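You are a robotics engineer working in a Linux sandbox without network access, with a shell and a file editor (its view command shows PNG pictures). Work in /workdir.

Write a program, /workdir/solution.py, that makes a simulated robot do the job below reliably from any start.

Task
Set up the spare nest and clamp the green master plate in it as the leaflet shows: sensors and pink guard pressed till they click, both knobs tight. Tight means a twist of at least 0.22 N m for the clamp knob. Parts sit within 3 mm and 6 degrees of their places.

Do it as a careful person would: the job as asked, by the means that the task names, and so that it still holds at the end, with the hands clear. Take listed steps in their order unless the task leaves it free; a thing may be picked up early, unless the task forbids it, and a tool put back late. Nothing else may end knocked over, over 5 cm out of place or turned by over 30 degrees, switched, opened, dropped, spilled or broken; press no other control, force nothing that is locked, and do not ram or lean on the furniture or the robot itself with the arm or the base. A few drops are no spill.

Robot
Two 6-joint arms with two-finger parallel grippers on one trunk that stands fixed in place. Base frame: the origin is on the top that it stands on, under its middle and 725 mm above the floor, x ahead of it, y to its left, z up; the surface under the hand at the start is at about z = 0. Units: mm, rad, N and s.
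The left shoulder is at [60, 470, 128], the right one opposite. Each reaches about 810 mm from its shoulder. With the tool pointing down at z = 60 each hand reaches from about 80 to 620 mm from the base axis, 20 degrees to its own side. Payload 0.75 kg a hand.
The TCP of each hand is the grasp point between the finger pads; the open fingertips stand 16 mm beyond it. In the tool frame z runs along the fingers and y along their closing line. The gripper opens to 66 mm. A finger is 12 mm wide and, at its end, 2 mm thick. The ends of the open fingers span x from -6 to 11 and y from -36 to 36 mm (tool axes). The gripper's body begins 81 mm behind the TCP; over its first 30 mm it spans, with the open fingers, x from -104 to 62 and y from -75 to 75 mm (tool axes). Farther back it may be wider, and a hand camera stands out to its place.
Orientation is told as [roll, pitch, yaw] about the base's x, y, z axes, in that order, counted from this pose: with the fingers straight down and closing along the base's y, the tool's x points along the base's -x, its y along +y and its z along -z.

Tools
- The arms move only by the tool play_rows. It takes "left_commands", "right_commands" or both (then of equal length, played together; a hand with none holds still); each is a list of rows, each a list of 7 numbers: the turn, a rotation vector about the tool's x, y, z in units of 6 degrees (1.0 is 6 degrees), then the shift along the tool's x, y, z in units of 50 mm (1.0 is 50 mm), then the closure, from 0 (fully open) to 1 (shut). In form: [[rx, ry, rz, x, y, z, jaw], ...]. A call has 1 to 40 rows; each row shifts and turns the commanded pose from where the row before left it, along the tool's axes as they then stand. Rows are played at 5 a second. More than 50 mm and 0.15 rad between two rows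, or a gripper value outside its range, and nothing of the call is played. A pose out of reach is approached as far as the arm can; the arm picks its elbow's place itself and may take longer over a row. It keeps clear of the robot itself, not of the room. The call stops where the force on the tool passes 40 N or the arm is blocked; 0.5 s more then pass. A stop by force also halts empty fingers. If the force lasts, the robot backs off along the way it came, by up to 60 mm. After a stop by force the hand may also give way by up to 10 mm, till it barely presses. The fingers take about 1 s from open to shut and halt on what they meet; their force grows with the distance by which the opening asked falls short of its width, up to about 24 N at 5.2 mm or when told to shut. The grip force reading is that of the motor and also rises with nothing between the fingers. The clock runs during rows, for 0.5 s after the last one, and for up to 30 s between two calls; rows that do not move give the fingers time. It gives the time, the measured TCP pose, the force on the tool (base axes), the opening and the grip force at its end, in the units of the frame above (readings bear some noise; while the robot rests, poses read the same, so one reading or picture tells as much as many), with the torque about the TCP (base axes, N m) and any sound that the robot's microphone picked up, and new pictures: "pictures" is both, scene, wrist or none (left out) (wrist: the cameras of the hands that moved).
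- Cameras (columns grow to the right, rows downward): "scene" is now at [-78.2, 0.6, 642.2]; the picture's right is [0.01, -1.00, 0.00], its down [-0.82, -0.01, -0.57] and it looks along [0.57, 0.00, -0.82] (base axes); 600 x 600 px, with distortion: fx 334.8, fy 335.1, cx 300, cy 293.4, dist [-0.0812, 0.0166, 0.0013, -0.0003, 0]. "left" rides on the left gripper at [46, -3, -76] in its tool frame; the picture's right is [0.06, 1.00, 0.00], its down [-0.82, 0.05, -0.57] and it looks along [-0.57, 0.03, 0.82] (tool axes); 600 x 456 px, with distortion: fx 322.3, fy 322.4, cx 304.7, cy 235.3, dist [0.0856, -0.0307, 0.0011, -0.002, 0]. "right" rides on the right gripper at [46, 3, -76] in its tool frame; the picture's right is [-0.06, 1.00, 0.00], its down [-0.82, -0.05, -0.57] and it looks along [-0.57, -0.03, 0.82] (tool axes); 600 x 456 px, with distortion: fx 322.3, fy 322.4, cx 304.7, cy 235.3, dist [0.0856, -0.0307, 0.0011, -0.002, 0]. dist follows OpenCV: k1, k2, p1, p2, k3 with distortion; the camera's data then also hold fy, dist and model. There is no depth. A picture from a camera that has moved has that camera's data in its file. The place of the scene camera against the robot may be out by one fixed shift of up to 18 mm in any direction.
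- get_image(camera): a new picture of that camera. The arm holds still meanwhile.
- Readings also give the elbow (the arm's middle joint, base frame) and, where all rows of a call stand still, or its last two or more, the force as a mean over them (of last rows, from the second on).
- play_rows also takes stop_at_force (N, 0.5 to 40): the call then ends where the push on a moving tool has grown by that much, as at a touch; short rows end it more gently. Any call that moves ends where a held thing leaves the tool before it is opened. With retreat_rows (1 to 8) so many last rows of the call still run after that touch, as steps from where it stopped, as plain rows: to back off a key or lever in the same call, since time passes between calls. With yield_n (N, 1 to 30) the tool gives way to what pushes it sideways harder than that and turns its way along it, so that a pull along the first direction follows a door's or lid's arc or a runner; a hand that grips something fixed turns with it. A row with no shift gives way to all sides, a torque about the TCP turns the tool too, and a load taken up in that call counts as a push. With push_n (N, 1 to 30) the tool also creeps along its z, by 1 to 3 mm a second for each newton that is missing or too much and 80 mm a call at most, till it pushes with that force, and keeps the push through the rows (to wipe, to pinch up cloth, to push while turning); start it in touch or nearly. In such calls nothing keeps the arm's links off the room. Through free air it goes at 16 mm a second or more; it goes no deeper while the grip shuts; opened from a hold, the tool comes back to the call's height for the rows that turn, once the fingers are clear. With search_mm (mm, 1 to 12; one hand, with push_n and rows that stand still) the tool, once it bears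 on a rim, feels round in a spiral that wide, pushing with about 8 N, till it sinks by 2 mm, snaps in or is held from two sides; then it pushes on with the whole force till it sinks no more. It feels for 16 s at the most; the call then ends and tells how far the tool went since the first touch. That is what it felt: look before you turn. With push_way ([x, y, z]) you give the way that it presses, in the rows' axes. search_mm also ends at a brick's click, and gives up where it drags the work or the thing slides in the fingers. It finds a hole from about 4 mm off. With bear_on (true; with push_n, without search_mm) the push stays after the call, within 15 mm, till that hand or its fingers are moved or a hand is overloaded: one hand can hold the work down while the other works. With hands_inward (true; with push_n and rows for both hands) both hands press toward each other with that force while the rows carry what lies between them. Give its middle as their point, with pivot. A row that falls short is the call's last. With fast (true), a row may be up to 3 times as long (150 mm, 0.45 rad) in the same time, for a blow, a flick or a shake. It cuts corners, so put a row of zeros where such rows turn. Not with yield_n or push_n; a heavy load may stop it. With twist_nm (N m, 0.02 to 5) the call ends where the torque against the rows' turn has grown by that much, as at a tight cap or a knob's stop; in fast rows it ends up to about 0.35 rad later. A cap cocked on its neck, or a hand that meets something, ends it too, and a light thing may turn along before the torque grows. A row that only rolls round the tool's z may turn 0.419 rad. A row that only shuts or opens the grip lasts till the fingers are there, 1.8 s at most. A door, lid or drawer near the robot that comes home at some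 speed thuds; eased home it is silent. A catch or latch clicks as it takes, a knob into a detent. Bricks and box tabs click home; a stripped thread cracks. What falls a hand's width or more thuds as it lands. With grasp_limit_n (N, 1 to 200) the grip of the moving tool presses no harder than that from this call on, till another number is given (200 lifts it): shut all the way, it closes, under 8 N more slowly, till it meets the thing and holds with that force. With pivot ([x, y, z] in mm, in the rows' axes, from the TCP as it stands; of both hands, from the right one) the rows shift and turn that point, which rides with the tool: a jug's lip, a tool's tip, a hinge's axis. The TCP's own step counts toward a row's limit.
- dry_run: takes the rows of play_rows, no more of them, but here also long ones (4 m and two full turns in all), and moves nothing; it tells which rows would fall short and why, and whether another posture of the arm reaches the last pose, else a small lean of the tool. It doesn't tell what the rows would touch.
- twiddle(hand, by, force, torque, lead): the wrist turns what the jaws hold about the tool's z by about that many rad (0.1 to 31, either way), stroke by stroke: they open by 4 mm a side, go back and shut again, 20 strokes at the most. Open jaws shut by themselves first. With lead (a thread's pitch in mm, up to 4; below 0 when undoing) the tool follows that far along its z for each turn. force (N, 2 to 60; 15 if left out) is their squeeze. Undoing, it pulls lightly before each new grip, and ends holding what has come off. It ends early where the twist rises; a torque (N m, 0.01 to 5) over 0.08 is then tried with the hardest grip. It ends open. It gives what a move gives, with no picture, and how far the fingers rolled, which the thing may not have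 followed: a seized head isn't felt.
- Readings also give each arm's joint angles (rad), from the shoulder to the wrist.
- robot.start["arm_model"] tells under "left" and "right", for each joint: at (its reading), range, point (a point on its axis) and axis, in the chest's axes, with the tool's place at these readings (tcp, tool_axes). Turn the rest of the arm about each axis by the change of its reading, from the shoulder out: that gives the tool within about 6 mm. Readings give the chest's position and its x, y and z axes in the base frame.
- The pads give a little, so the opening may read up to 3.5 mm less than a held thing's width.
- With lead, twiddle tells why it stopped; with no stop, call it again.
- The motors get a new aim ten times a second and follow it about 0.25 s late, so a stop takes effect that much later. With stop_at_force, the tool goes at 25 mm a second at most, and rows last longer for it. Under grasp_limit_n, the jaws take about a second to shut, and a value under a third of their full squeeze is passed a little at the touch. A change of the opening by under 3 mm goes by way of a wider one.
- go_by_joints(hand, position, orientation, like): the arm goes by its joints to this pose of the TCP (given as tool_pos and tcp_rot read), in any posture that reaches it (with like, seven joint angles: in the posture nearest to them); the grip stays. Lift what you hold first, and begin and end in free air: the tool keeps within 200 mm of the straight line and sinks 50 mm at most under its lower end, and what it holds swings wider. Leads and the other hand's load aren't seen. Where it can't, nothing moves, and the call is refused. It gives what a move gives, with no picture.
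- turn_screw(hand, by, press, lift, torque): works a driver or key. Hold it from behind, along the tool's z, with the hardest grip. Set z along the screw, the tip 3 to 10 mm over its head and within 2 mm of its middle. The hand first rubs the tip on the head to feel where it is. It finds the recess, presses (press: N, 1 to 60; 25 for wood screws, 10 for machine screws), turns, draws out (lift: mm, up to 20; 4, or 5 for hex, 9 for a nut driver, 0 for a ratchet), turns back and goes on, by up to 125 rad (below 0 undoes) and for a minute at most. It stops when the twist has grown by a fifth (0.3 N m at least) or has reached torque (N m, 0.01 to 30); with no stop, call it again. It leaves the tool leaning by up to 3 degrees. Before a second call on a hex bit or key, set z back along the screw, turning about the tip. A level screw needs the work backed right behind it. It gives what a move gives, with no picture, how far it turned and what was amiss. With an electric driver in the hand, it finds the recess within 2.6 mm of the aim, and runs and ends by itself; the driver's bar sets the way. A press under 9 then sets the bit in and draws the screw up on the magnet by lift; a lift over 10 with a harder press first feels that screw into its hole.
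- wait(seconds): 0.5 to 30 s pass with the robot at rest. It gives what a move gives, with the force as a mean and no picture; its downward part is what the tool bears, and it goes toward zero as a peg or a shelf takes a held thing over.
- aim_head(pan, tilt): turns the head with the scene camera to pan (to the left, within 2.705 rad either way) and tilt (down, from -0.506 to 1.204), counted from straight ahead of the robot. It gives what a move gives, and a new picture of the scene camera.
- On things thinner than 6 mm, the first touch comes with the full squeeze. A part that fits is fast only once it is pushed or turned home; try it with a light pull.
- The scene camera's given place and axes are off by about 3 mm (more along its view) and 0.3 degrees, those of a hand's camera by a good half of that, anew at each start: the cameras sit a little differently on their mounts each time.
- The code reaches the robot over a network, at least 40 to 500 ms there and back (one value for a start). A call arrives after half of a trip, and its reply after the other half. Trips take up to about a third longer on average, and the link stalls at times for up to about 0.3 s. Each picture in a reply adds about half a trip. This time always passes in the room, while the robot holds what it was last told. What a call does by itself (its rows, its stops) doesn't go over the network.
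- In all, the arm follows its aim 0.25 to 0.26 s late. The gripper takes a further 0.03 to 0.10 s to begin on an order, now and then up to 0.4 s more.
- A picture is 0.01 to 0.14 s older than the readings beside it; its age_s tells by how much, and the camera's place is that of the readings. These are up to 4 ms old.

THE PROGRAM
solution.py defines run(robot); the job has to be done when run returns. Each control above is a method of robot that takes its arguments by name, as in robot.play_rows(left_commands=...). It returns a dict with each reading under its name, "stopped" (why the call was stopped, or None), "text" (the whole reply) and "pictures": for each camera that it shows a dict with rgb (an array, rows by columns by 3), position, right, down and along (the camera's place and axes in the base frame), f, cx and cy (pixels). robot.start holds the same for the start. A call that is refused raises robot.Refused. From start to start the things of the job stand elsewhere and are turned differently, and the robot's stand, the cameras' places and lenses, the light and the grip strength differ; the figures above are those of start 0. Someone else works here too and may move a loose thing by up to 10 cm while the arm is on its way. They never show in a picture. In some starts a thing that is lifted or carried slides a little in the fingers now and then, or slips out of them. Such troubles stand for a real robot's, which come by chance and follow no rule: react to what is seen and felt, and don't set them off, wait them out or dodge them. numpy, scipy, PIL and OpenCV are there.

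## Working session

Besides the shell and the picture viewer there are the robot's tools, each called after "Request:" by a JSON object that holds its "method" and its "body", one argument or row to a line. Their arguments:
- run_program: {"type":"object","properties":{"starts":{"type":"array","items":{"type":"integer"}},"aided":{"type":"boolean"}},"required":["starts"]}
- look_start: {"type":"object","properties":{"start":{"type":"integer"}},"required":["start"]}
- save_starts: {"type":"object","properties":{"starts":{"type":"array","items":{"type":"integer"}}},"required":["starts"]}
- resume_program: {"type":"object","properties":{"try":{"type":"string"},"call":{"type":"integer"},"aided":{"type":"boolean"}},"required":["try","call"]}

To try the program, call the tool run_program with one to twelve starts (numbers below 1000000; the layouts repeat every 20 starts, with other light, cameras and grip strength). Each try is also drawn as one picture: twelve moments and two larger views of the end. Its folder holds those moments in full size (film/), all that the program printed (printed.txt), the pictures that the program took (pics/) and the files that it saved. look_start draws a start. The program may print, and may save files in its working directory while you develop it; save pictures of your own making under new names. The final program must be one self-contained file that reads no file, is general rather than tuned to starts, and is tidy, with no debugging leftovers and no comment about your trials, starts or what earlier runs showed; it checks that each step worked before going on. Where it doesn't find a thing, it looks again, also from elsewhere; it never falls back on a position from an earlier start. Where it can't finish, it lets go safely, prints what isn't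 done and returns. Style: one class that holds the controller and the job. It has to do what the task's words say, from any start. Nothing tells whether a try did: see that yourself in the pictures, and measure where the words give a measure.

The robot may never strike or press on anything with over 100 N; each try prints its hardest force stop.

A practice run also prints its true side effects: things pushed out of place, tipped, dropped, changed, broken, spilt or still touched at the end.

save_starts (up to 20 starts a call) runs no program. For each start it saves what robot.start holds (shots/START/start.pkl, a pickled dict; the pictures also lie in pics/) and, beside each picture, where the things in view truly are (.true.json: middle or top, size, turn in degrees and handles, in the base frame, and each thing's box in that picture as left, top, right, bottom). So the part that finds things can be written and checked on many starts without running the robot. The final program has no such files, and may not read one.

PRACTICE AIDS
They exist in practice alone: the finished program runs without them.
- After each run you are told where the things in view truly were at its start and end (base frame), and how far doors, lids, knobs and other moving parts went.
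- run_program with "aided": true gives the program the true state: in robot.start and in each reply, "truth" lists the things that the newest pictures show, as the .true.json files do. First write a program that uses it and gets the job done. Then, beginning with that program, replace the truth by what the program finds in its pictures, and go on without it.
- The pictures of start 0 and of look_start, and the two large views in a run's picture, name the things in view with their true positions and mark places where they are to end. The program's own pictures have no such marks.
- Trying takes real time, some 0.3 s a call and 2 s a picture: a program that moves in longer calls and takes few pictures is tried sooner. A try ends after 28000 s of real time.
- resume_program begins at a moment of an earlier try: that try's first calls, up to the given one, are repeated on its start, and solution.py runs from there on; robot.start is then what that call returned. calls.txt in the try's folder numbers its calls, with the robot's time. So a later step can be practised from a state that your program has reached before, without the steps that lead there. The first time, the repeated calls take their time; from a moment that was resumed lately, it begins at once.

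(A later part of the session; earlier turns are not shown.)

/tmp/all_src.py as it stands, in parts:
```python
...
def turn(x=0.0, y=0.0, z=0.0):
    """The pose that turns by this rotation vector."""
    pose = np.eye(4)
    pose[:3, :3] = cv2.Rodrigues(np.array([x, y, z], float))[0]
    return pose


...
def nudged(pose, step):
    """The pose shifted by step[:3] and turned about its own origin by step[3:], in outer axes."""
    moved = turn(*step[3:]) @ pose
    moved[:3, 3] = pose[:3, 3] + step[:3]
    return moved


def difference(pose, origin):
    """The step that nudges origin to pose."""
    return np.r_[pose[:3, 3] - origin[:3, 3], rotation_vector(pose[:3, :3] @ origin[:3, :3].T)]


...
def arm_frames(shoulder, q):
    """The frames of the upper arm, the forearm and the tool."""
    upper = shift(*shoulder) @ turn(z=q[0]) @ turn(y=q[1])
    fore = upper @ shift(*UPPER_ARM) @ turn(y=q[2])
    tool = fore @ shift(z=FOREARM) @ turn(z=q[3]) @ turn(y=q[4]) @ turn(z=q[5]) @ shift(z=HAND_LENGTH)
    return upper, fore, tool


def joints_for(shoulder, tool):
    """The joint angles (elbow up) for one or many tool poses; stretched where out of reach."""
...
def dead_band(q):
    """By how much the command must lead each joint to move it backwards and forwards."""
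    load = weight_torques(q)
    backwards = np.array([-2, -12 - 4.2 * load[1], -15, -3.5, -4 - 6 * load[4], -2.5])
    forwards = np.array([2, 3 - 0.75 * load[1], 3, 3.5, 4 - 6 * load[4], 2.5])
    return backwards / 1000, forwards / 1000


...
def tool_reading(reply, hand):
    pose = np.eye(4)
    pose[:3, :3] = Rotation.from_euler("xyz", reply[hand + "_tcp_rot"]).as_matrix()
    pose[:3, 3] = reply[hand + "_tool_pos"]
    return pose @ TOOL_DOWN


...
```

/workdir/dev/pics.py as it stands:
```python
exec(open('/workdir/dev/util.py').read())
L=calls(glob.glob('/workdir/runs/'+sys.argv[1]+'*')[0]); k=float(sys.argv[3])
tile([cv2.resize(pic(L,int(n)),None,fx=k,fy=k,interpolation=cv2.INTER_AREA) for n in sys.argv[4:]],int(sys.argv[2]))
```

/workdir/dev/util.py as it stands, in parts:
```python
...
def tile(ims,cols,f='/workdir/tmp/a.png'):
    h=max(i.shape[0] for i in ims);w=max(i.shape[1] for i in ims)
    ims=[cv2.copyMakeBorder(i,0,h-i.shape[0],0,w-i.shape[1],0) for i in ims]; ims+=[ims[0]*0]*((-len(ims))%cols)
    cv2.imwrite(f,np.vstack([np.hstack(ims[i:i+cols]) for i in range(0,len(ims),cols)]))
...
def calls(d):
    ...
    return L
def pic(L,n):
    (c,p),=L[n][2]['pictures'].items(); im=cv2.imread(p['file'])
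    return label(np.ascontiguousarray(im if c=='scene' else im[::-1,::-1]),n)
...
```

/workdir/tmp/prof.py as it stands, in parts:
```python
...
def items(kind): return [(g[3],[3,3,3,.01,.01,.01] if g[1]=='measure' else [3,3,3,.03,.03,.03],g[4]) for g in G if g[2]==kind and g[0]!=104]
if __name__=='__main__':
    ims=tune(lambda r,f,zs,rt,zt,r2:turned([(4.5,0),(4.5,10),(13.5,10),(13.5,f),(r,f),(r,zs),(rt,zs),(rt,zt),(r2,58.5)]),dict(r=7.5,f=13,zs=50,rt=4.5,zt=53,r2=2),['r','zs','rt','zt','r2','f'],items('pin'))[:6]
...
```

View /workdir/tmp/a.png

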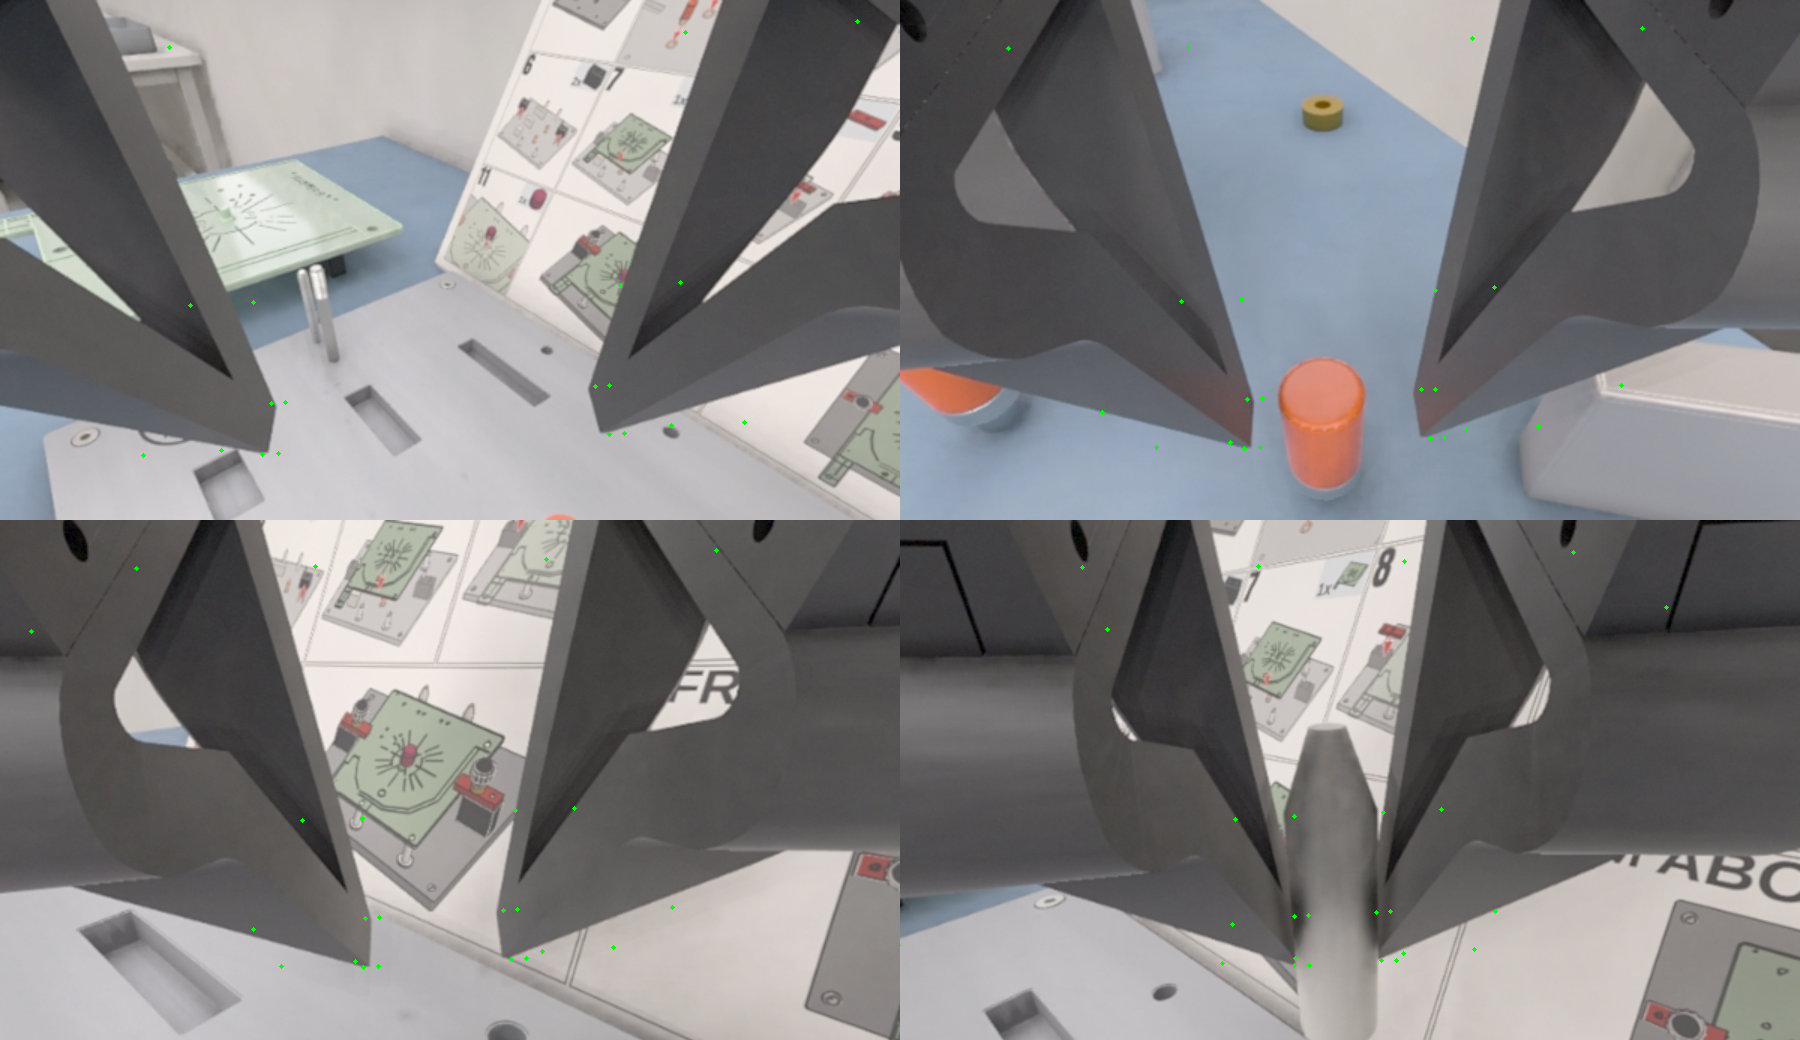

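```bash
cd /workdir && sed -i '1a os.system("rm -f /workdir/tmp/a.png")' dev/pics.py && sed -i 's/^def pic(L,n):/def pic(L,n):\n    while not L[n][2]["pictures"]: n-=1/' dev/util.py && cat > tmp/ikfit.py <<'E'
exec(open('/workdir/dev/util.py').read())
import itertools
def jac(sh,q):
    T=arm_frames(sh,q)[2]; J=np.array([difference(arm_frames(sh,q+1e-6*np.eye(6)[i])[2],T) for i in range(6)]).T/1e-6; J[:3]/=1000; return J
def load(d,h):
    L=calls('/workdir/runs/'+d); sh=np.array([60,470 if h=='left' else -470,128.]); T=tool_reading(L[0][2],h); q=joints_for(sh,T); C0=arm_frames(sh,q+np.mean(dead_band(q),0))[2]
    sunk={int(l.split()[0]) for l in open('/workdir/runs/'+d+'/notes.txt') if l.split()[1] in('sunk','home','down','pre')}
    D=np.eye(4); steps=[]; ends=[]
    for n,(name,k,o) in enumerate(L):
        if name!='play_rows' or h+'_commands' not in k: continue
        if 'push_n' in k or o['stopped']: break
        for r in k[h+'_commands']:
            for s in (.5,1):
                t=turn(*np.array(r[:3])*np.radians(6)*s); t[:3,3]=np.array(r[3:6])*50*s; steps.append(D@t)
            D=steps[-1]
        ends.append((len(steps)-1,joints_for(sh,tool_reading(o,h)),not({n,n-1}&sunk),n))
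    steps=np.array(steps); ix=np.array([e[0] for e in ends]); Q=np.array([e[1] for e in ends]); ok=np.array([e[2] for e in ends])
    mid=np.array([np.mean(dead_band(q),0) for q in Q])
    def res(x): return ((joints_for(sh,nudged(C0,x*[1,1,1,.003,.003,.003])@steps[ix])-Q-mid)[ok]/[.002,.02,.012,.004,.006,.004]).ravel()
    x=least_squares(res,np.zeros(6),loss='soft_l1').x; c=joints_for(sh,nudged(C0,x*[1,1,1,.003,.003,.003])@steps)
    print(d,h,len(ends),x,'lead sd',(c[ix]-Q)[ok].std(0)*1e3,'mean',(c[ix]-Q-mid)[ok].mean(0)*1e3)
    return dict(c=c,J=np.array([jac(sh,q) for q in c]),ix=ix,Q=Q,ok=ok,B=np.array([dead_band(q) for q in c]),n=[e[3] for e in ends])
if __name__=='__main__':
    pickle.dump([load('014_start40','left'),load('014_start60','right'),load('014_start80','right')],open('/workdir/tmp/ik.pkl','wb'))
E
python tmp/ikfit.py; cat > tmp/ikfit2.py <<'E'
exec(open('/workdir/dev/util.py').read())
import itertools
R=pickle.load(open('/workdir/tmp/ik.pkl','rb'))
def sim(P,r,maxit=25):
    tp,tr,lam,w,sub,g=P.T; N=len(P); W=np.c_[np.ones((N,3)),np.tile(w[:,None],3)]; e=np.zeros((N,6)); q=np.tile(r['c'][0],(N,1)); out=[]; ends={i:k for k,i in enumerate(r['ix'])}; E=[]
    for i in range(1,len(r['c'])):
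        e=e-(r['c'][i]-r['c'][i-1]); J=r['J'][i]; JW=W[:,:,None]*J; H=JW.transpose(0,2,1)@JW
        M=g[:,None,None]*np.linalg.solve(H+lam[:,None,None]**2*np.eye(6),H); act=np.flatnonzero((sub==2)|(i%2==1))
        a=act
        for it in range(maxit):
            x=e[a]@J.T; a=a[(np.linalg.norm(x[:,:3],axis=1)>tp[a])|(np.linalg.norm(x[:,3:],axis=1)>tr[a])]
            if not len(a): break
            e[a]-=(M[a]@e[a,:,None])[...,0]
        c=r['c'][i]+e; q=np.clip(q,c-r['B'][i,1],c-r['B'][i,0])
        if i in ends: out.append(q-r['Q'][ends[i]]); E.append(e.copy())
    out=np.array(out)[r['ok'][-len(out):]]; out-=np.median(out,0); return out*1e3,np.array(E)
def report(P,top=12):
    O=np.concatenate([sim(P,r)[0] for r in R]); s=np.abs(O).mean(0); base=s[0]; t=(s/base).mean(1)
    print('exact',base)
    for k in np.argsort(t)[:top]: print((P[k]*[1e3,1e3,1,1,1,1]).round(3).tolist(),s[k],'%.3f'%t[k])
    for j in range(6): k=s[:,j].argmin(); print('joint',j,(P[k]*[1e3,1e3,1,1,1,1]).round(3).tolist(),s[k])
if __name__=='__main__':
    report(np.array([(1e-6,1e-6,1e-3,1,2,1)]+list(itertools.product([.2e-3,.5e-3,1e-3,2e-3],[.002,.005,.01,.02],[.01,.03,.06,.12],[.1,.3,1],[1,2],[.5,1]))))
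E
time python tmp/ikfit2.py
```

```text
014_start40 left 52 [ 3.67 -0.65 -0.72  0.19  1.83 -1.23] lead sd [ 2.16 18.03  5.64  2.56  4.2   4.45] mean [ 0.07  8.81 -1.08  0.02  0.05  0.14]
014_start60 right 131 [-1.33  0.44 -1.42  0.14  2.58 -2.55] lead sd [ 2.79 19.62  5.88  2.44  4.19  3.88] mean [-0.04  0.45 -0.24 -0.01 -0.1  -0.09]
014_start80 right 85 [-1.03  1.16 -1.84 -0.32  3.38 -2.03] lead sd [ 2.27 21.38  7.74  2.77  5.48  4.57] mean [ 0.01  1.69 -0.15 -0.2   0.08 -0.59]
exact [1.15 3.74 5.43 2.56 3.81 2.77]
[2.0, 2.0, 0.03, 0.1, 2.0, 1.0] [1.18 3.72 5.36 2.12 3.88 2.54] 0.962
[1.0, 2.0, 0.03, 0.1, 2.0, 1.0] [1.18 3.72 5.36 2.12 3.88 2.54] 0.962
[0.5, 2.0, 0.03, 0.1, 2.0, 1.0] [1.18 3.72 5.36 2.12 3.88 2.54] 0.962
[0.2, 2.0, 0.03, 0.1, 2.0, 1.0] [1.18 3.72 5.36 2.12 3.88 2.54] 0.962
[0.5, 2.0, 0.06, 0.1, 2.0, 0.5] [1.2  3.74 5.4  2.12 3.95 2.58] 0.973
[0.2, 2.0, 0.06, 0.1, 2.0, 1.0] [1.2  3.76 5.43 2.07 3.93 2.63] 0.973
[0.2, 2.0, 0.06, 0.1, 2.0, 0.5] [1.19 3.75 5.43 2.13 3.95 2.58] 0.973
[2.0, 2.0, 0.06, 0.1, 2.0, 1.0] [1.2  3.75 5.44 2.07 3.93 2.63] 0.973
[1.0, 2.0, 0.06, 0.1, 2.0, 1.0] [1.2  3.76 5.44 2.07 3.93 2.63] 0.973
[0.5, 2.0, 0.06, 0.1, 2.0, 1.0] [1.2  3.76 5.44 2.07 3.93 2.63] 0.973
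[2.0, 2.0, 0.06, 0.1, 2.0, 0.5] [1.21 3.74 5.41 2.12 3.95 2.58] 0.975
[1.0, 2.0, 0.06, 0.1, 2.0, 0.5] [1.21 3.74 5.41 2.12 3.95 2.58] 0.975
joint 0 [0.5, 20.0, 0.03, 0.1, 1.0, 0.5] [1.13 4.05 6.17 2.5  4.76 3.92]
joint 1 [0.2, 2.0, 0.03, 0.1, 1.0, 1.0] [1.18 3.71 5.44 2.33 3.87 2.74]
joint 2 [0.5, 2.0, 0.06, 1.0, 2.0, 1.0] [1.16 3.72 5.29 2.52 3.83 2.74]
joint 3 [0.5, 20.0, 0.03, 0.1, 2.0, 1.0] [1.24 3.99 5.89 2.03 4.46 2.56]
joint 4 [0.001, 0.001, 0.001, 1.0, 2.0, 1.0] [1.15 3.74 5.43 2.56 3.81 2.77]
joint 5 [0.2, 5.0, 0.01, 0.1, 2.0, 0.5] [1.14 3.76 5.45 2.54 3.83 2.45]
real	0m24.787s
user	0m23.548s
sys	0m0.186s
```

```bash
cd /workdir && ls && ls src dev exp runs tmp | head -120 && wc -l src/*.py dev/*.py
```

```text
__pycache__
dev
dry.sh
exp
lib
mk.sh
pics
runs
sheet.py
shots
solution.py
src
start0
tmp
dev:
aid.py
dry.py
pics.py
rec.py
tl.py
util.py

exp:
e1.py
e10.py
e2.py
e3.py
e4.py
e5.py
e6.py
e7.py
e8.py
e9.py

runs:
002_start0
003_start0
004_start0
005_start0
006_start0
006_start1
007_start0
007_start12
007_start3
007_start6
007_start9
008_start0
008_start3
009_start0
009_start3
010_start0
011_start0
012_start0
013_start0
014_start0
014_start20
014_start40
014_start60
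014_start80

src:
a_math.py
b_shapes.py
c_vision.py
d_gripper.py
e_kinds.py
l_const.py
m_job.py
n_handle.py

tmp:
V.pkl
V2.pkl
a.png
aimlog.py
an3.py
an4.py
an5.py
b.png
ba.py
ba2.py
c.png
dist.png
elev.py
err.py
fing.py
fing2.py
grab.py
grip.py
ik.pkl
ikfit.py
ikfit2.py
lag.py
lag2.py
lag3.py
lag4.py
lag5.py
leaflet.png
log.pkl
m0.png
m12.png
m16.png
m4.png
m8.png
prof.py
rec.pkl
stitch.py
t1.py
v1.py
v2.py
views13.pkl
  135 src/a_math.py
  161 src/b_shapes.py
  163 src/c_vision.py
   84 src/d_gripper.py
   55 src/e_kinds.py
   10 src/l_const.py
  277 src/m_job.py
  163 src/n_handle.py
   74 dev/aid.py
   11 dev/dry.py
    4 dev/pics.py
   23 dev/rec.py
   12 dev/tl.py
   73 dev/util.py
 1245 total
```

```bash
cd /workdir && cat src/a_math.py src/b_shapes.py
```

```text
"""Sets up the spare nest and clamps the master plate in it, in the order of the leaflet.

Units are mm, rad, N and s. Poses are 4 x 4 matrices. The work frame is the robot's base frame
as the scene camera sees it, with the bench at z = 0. Both arms are calibrated on the nest's own
markings, and every part is measured with the hand cameras before and after it is moved.
"""
from types import SimpleNamespace

import cv2
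import numpy as np
from scipy.optimize import least_squares
from scipy.spatial.transform import Rotation

# ---------------------------------------------------------------------------- poses

UP = np.array([0.0, 0.0, 1.0])


def shift(x=0.0, y=0.0, z=0.0):
    pose = np.eye(4)
    pose[:3, 3] = x, y, z
    return pose


def turn(x=0.0, y=0.0, z=0.0):
    """The pose that turns by this rotation vector."""
    pose = np.eye(4)
    pose[:3, :3] = cv2.Rodrigues(np.array([x, y, z], float))[0]
    return pose


def inverse(pose):
    back = np.eye(4)
    back[:3, :3] = pose[:3, :3].T
    back[:3, 3] = -pose[:3, 3] @ pose[:3, :3]
    return back


def carry(pose, points):
    return np.asarray(points, float) @ pose[:3, :3].T + pose[:3, 3]


def rotation_vector(matrix):
    return Rotation.from_matrix(matrix[:3, :3]).as_rotvec()


def nudged(pose, step):
    """The pose shifted by step[:3] and turned about its own origin by step[3:], in outer axes."""
    moved = turn(*step[3:]) @ pose
    moved[:3, 3] = pose[:3, 3] + step[:3]
    return moved


def difference(pose, origin):
    """The step that nudges origin to pose."""
    return np.r_[pose[:3, 3] - origin[:3, 3], rotation_vector(pose[:3, :3] @ origin[:3, :3].T)]


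def unit(vector):
    return vector / (np.linalg.norm(vector, axis=-1, keepdims=True) + 1e-12)


def heading(pose):
    return np.arctan2(pose[1, 0], pose[0, 0])


# ---------------------------------------------------------------------------- arms

HANDS = ("right", "left")
OTHER = {"right": "left", "left": "right"}
TOOL_DOWN = np.diag([-1.0, 1.0, -1.0, 1.0])
UPPER_ARM, FOREARM, HAND_LENGTH = np.array([59.5, 0.0, 300.0]), 300.0, 199.7
JOINT_LOW = np.array([-2.9, -1.6, 0.45, -2.9, 0.2, -2.9])
JOINT_HIGH = np.array([2.9, 1.15, 2.95, 2.9, 2.12, 2.9])
SMALLEST_MOVE = np.array([0.3, 3.0, 1.5, 0.5, 0.5, 0.5]) / 1000
FULL_OPENING = 66.0


def arm_frames(shoulder, q):
    """The frames of the upper arm, the forearm and the tool."""
    upper = shift(*shoulder) @ turn(z=q[0]) @ turn(y=q[1])
    fore = upper @ shift(*UPPER_ARM) @ turn(y=q[2])
    tool = fore @ shift(z=FOREARM) @ turn(z=q[3]) @ turn(y=q[4]) @ turn(z=q[5]) @ shift(z=HAND_LENGTH)
    return upper, fore, tool


def joints_for(shoulder, tool):
    """The joint angles (elbow up) for one or many tool poses; stretched where out of reach."""
    x, y, z = np.moveaxis(tool[..., :3, 3] - HAND_LENGTH * tool[..., :3, 2] - shoulder, -1, 0)
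    upper, crook = np.linalg.norm(UPPER_ARM), np.arctan2(UPPER_ARM[0], UPPER_ARM[2])
    bend = np.arccos(np.clip((x * x + y * y + z * z - upper ** 2 - FOREARM ** 2) / (2 * upper * FOREARM), -1, 1))
    waist = np.arctan2(y, x)
    pitch = np.arctan2(np.hypot(x, y), z) + bend - np.arctan2(FOREARM * np.sin(bend), upper + FOREARM * np.cos(bend))
    across = np.stack([-np.sin(waist), np.cos(waist), 0 * waist], -1)
    along = np.stack([np.cos(waist) * np.sin(pitch), np.sin(waist) * np.sin(pitch), np.cos(pitch)], -1)
    rest = np.stack([np.cross(across, along), across, along], -2) @ tool[..., :3, :3]
    return np.stack([waist, pitch - bend - crook, bend + crook, np.arctan2(rest[..., 1, 2], rest[..., 0, 2]),
                     np.arccos(np.clip(rest[..., 2, 2], -1, 1)), np.arctan2(rest[..., 2, 1], -rest[..., 2, 0])], -1)


def weight_torques(q):
    """Roughly what the arm's own weight asks of each joint, in N m."""
    hand = 0.8 * (np.sin(q[1] + q[2]) * np.cos(q[4]) + np.cos(q[1] + q[2]) * np.sin(q[4]) * np.cos(q[3]))
    elbow = 4.0 * np.sin(q[1] + q[2]) + hand
    return np.array([0, 7.1 * np.sin(q[1] + 0.196) + elbow, elbow, 0, hand, 0])


def dead_band(q):
    """By how much the command must lead each joint to move it backwards and forwards."""
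    load = weight_torques(q)
    backwards = np.array([-2, -12 - 4.2 * load[1], -15, -3.5, -4 - 6 * load[4], -2.5])
    forwards = np.array([2, 3 - 0.75 * load[1], 3, 3.5, 4 - 6 * load[4], 2.5])
    return backwards / 1000, forwards / 1000


# An arm's errors: joint zeros, bending under load, the shoulder's place, the camera's seat.
ERROR_SPREAD = np.r_[[0.03, 0.02, 0.02, 0.05, 0.05, 0.05], [0.001, 0.002, 0.005],
                     [12, 12, 8], [0.1, 0.1, 0.1], [0.003, 0.003, 0.003]]


def joint_errors(errors, q):
    return errors[:6] + np.array([0, errors[6], errors[7], 0, errors[8], 0]) * (weight_torques(q) - [0, 7, 4, 0, 0, 0])


def true_tool(shoulder, errors, q):
    return arm_frames(shoulder + errors[9:12], q + joint_errors(errors, q))[2]


def tool_reading(reply, hand):
    pose = np.eye(4)
    pose[:3, :3] = Rotation.from_euler("xyz", reply[hand + "_tcp_rot"]).as_matrix()
    pose[:3, 3] = reply[hand + "_tool_pos"]
    return pose @ TOOL_DOWN


# ---------------------------------------------------------------------------- shapes
#
# A solid is a row (round, x, y, foot, top, a, b): an upright cone with the radii a and b at its
# foot and top, or a box with the half sides a and b. A crease is a sample of a visible edge:
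# its point, its tangent, the normals of its two faces and the change of tone outward across it
# (zero where that depends on the light).

BRIGHTER, DARKER, LESS_RED, ANY_TONE = (1, 0, 0), (-1, 0, 0), (0, -1, 0), (0, 0, 0)


def creases(points, tangents, one_face, other_face, tone=ANY_TONE):
    return np.stack(np.broadcast_arrays(points, tangents, one_face, other_face, np.array(tone, float)), 1)


def spokes(count):
    angles = (np.arange(count) + 0.5) * 2 * np.pi / count
    return np.c_[np.cos(angles), np.sin(angles), np.zeros(count)]


def ring(x, y, z, radius, tone=ANY_TONE, face=UP):
    """A circle on a level face."""
    out = spokes(int(12 + 1.5 * radius))
    return creases([x, y, z] + radius * out, np.cross(UP, out), face, face, tone)


def line(start, end, one_face=UP, other_face=UP, tone=ANY_TONE, spacing=3.5):
    start, end = np.array(start, float), np.array(end, float)
    count = int(np.clip(np.linalg.norm(end - start) / spacing, 2, 24))
    shares = (np.arange(count)[:, None] + 1) / (count + 1)
    return creases(start + shares * (end - start), unit(end - start), one_face, other_face, tone)


def corners(x, y, z, a, b):
    return np.array([[x - a, y - b, z], [x + a, y - b, z], [x + a, y + b, z], [x - a, y + b, z]], float)


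def polygon(points, tone):
    """An anticlockwise outline on a top face."""
    return np.concatenate([line(a, b, tone=tone) for a, b in zip(points, np.roll(points, -1, 0))])


def hull_points(solid):
    is_round, x, y, foot, top, a, b = solid
    if is_round:
        return np.r_[[x, y, foot] + a * spokes(16), [x, y, top] + b * spokes(16)]
    return np.r_[corners(x, y, foot, a, b), corners(x, y, top, a, b)]


def shape_of(solids=(), marks=(), colour=None):
    solids = np.array(solids, float).reshape(-1, 7)
    hull = np.concatenate([np.zeros((0, 3)), *map(hull_points, solids)])
    return SimpleNamespace(solids=solids, creases=np.concatenate([np.zeros((0, 5, 3)), *marks]), hull=hull,
                           bounds=(hull.min(0, initial=np.inf), hull.max(0, initial=-np.inf)),
                           colours=[colour] * len(solids))


def joined(*shapes):
    whole = shape_of(np.concatenate([shape.solids for shape in shapes]), [shape.creases for shape in shapes])
    whole.colours = [colour for shape in shapes for colour in shape.colours]
    return whole


def turned(profile, colour=None, x=0.0, y=0.0):
    """A turned body from its (radius, height) corners, foot first."""
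    profile = np.array([(0, profile[0][1]), *profile, (0, profile[-1][1])], float)
    slopes = unit(np.diff(profile, axis=0))
    rims = []
    for (radius, z), below, above in zip(profile[1:-1], slopes, slopes[1:]):
        if below @ above < 0.85:
            out = spokes(int(12 + 2 * radius))
            faces = [out * slope[1] - UP * slope[0] for slope in (below, above)]
            rims.append(creases([x, y, z] + radius * out, np.cross(UP, out), *faces))
    cones = [(1, x, y, z0, z1, r0, r1) for (r0, z0), (r1, z1) in zip(profile, profile[1:]) if z1 > z0]
    return shape_of(cones, rims, colour)


def box(length, width, height, colour=None, x=0.0, y=0.0, z=0.0):
    foot, edges = corners(x, y, z, length / 2, width / 2), []
    sides = np.array([[0, -1, 0], [1, 0, 0], [0, 1, 0], [-1, 0, 0]], float)
    for i, (a, b) in enumerate(zip(foot, np.roll(foot, -1, 0))):
        edges += [line(a, b, sides[i], -UP), line(a + height * UP, b + height * UP, sides[i], UP),
                  line(a, a + height * UP, sides[i], sides[i - 1])]
    return shape_of([(0, x, y, z, z + height, length / 2, width / 2)], edges, colour)


def bores(height, *holes):
    """The mouths of holes (x, radius) that go right through."""
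    return shape_of(marks=[ring(x, 0, z, radius, face=face)
                           for x, radius in holes for z, face in ((height, UP), (0, -UP))])


def distance(shape, points):
    """How far points (in the shape's axes) lie outside the shape; negative inside."""
    is_round, x, y, foot, top, a, b = shape.solids.T
    dx, dy, z = np.abs(points[..., :1] - x), np.abs(points[..., 1:2] - y), points[..., 2:]
    radius = a + (b - a) * np.clip((z - foot) / (top - foot), 0, 1)
    gaps = np.stack([np.where(is_round, np.hypot(dx, dy) - radius, dx - a),
                     np.where(is_round, -np.inf, dy - b), np.maximum(foot - z, z - top)])
    return (np.linalg.norm(np.maximum(gaps, 0), axis=0) + np.minimum(gaps.max(0), 0)).min(-1)


def surface_points(shape):
    sides = [side for eye in 1000 * spokes(3) for side in limbs(shape, eye)]
    return np.r_[shape.hull, np.concatenate([shape.creases, *sides])[::2, 0]]


def limbs(shape, eye):
    """The lines along which the round solids turn out of sight."""
    lines = []
    for _, x, y, foot, top, a, b in shape.solids[(shape.solids[:, 0] > 0) & (shape.solids[:, 4] > shape.solids[:, 3] + 4)]:
        grazing = (a + (b - a) * (eye[2] - foot) / (top - foot)) / (np.hypot(eye[0] - x, eye[1] - y) + 1e-9)
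        if abs(grazing) < 0.95:
            for angle in np.arctan2(eye[1] - y, eye[0] - x) + np.arccos(grazing) * np.array([-1, 1]):
                out = np.array([np.cos(angle), np.sin(angle), 0])
                ends = [x, y, foot] + a * out, [x, y, top] + b * out
                lines.append(line(*ends, unit(eye - ends[0]), unit(eye - ends[0]), spacing=2.5))
    return lines


# ---------------------------------------------------------------------------- the kit

NEST_TOP, NEST_FLOOR = 15.0, 5.0
SOCKETS = [(34.7, -44.8), (-49.9, -34.9)]
POCKETS = {"long block": (89.2, 54.6, 7.2, 35.9), "medium block": (6.6, 67.6, 9.2, 28.0),
           "short block": (-76.9, 77.5, 11.2, 20.1)}
PIN_HOLES = [(-115.65, 21.3), (-115.65, -95.1), (94.0, -95.1)]
POST_HOLES = [(126.5, 49.6), (126.5, -39.9)]
STUD_X, STUD_Y, DOWEL_Y, STUD_TOP = 9.5, 132.0, 157.0, 85.0


def nest_shape():
    marks = [polygon(corners(-0.4, 0, NEST_TOP, 144.2, 174.2), DARKER),
             ring(-79.9, 142.1, NEST_TOP, 21.75, DARKER), ring(-79.9, 142.1, NEST_TOP, 23.75, BRIGHTER)]
    marks += [polygon(corners(x, y, NEST_TOP, a, b), BRIGHTER) for x, y, a, b in POCKETS.values()]
    marks += [ring(x, y, NEST_TOP, 10.1, LESS_RED) for x, y in SOCKETS]
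    marks += [ring(x, y, NEST_TOP, 4.95, BRIGHTER) for x, y in PIN_HOLES]
    marks += [ring(x, y, NEST_TOP, 3.7, BRIGHTER) for x, y in POST_HOLES]
    marks += [ring(x, y, NEST_TOP, radius, tone) for x, y, _ in corners(0, 0, 0, 126.65, 157.2)
              for radius, tone in ((2.2, BRIGHTER), (5.8, DARKER))]
    studs = [turned([(3.75, NEST_TOP), (3.75, STUD_TOP - 0.8), (3.0, STUD_TOP)], "grey", STUD_X, side * STUD_Y)
             for side in (-1, 1)]
    dowels = [shape_of([(1, STUD_X, side * DOWEL_Y, NEST_TOP, 71.5, 2.8, 2.8)], colour="grey") for side in (-1, 1)]
    return joined(shape_of([(0, 0, 0, 0, NEST_TOP, 144.5, 174.5)], marks, "grey"), *studs, *dowels)


NEST = nest_shape()
SHAPES = {
    "sensor": joined(turned([(4.5, 0), (5, 1), (5, 10), (9, 10), (9, 15.4)], "steel"), turned([(9, 15.4), (9, 44.4), (8.5, 45)], "orange")),
    "long block": box(72, 14, 50, "grey"),
    "medium block": box(56, 18, 50, "grey"),
    "short block": box(40, 22, 50, "grey"),
    "pin": turned([(4.5, 0), (4.5, 10), (13.5, 10), (13.5, 13), (7.5, 13), (7.5, 50), (4.4, 50), (4.4, 54), (1.9, 58.5)], "steel"),
    "post": turned([(2.8, 0), (3.7, 1.75), (3.7, 10), (6.5, 10), (8, 11.6), (8, 56.6), (2.95, 71)], "white"),
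    "pillar": joined(box(53, 24, 43, "black"), bores(43, (-12.5, 4.5), (12.5, 4.5))),
    "finger": joined(box(71, 22, 10, "red"), bores(10, (0, 4.5), (25, 3.5))),
    "collar": joined(turned([(11, 0), (11, 9)], "brass"), bores(9, (0, 4.4))),
    "knob": turned([(8, 0), (8, 14), (17, 14), (17, 25), (14, 28)], "black"),
    "guard": turned([(13, 0), (13, 20)], "pink"),
}
```

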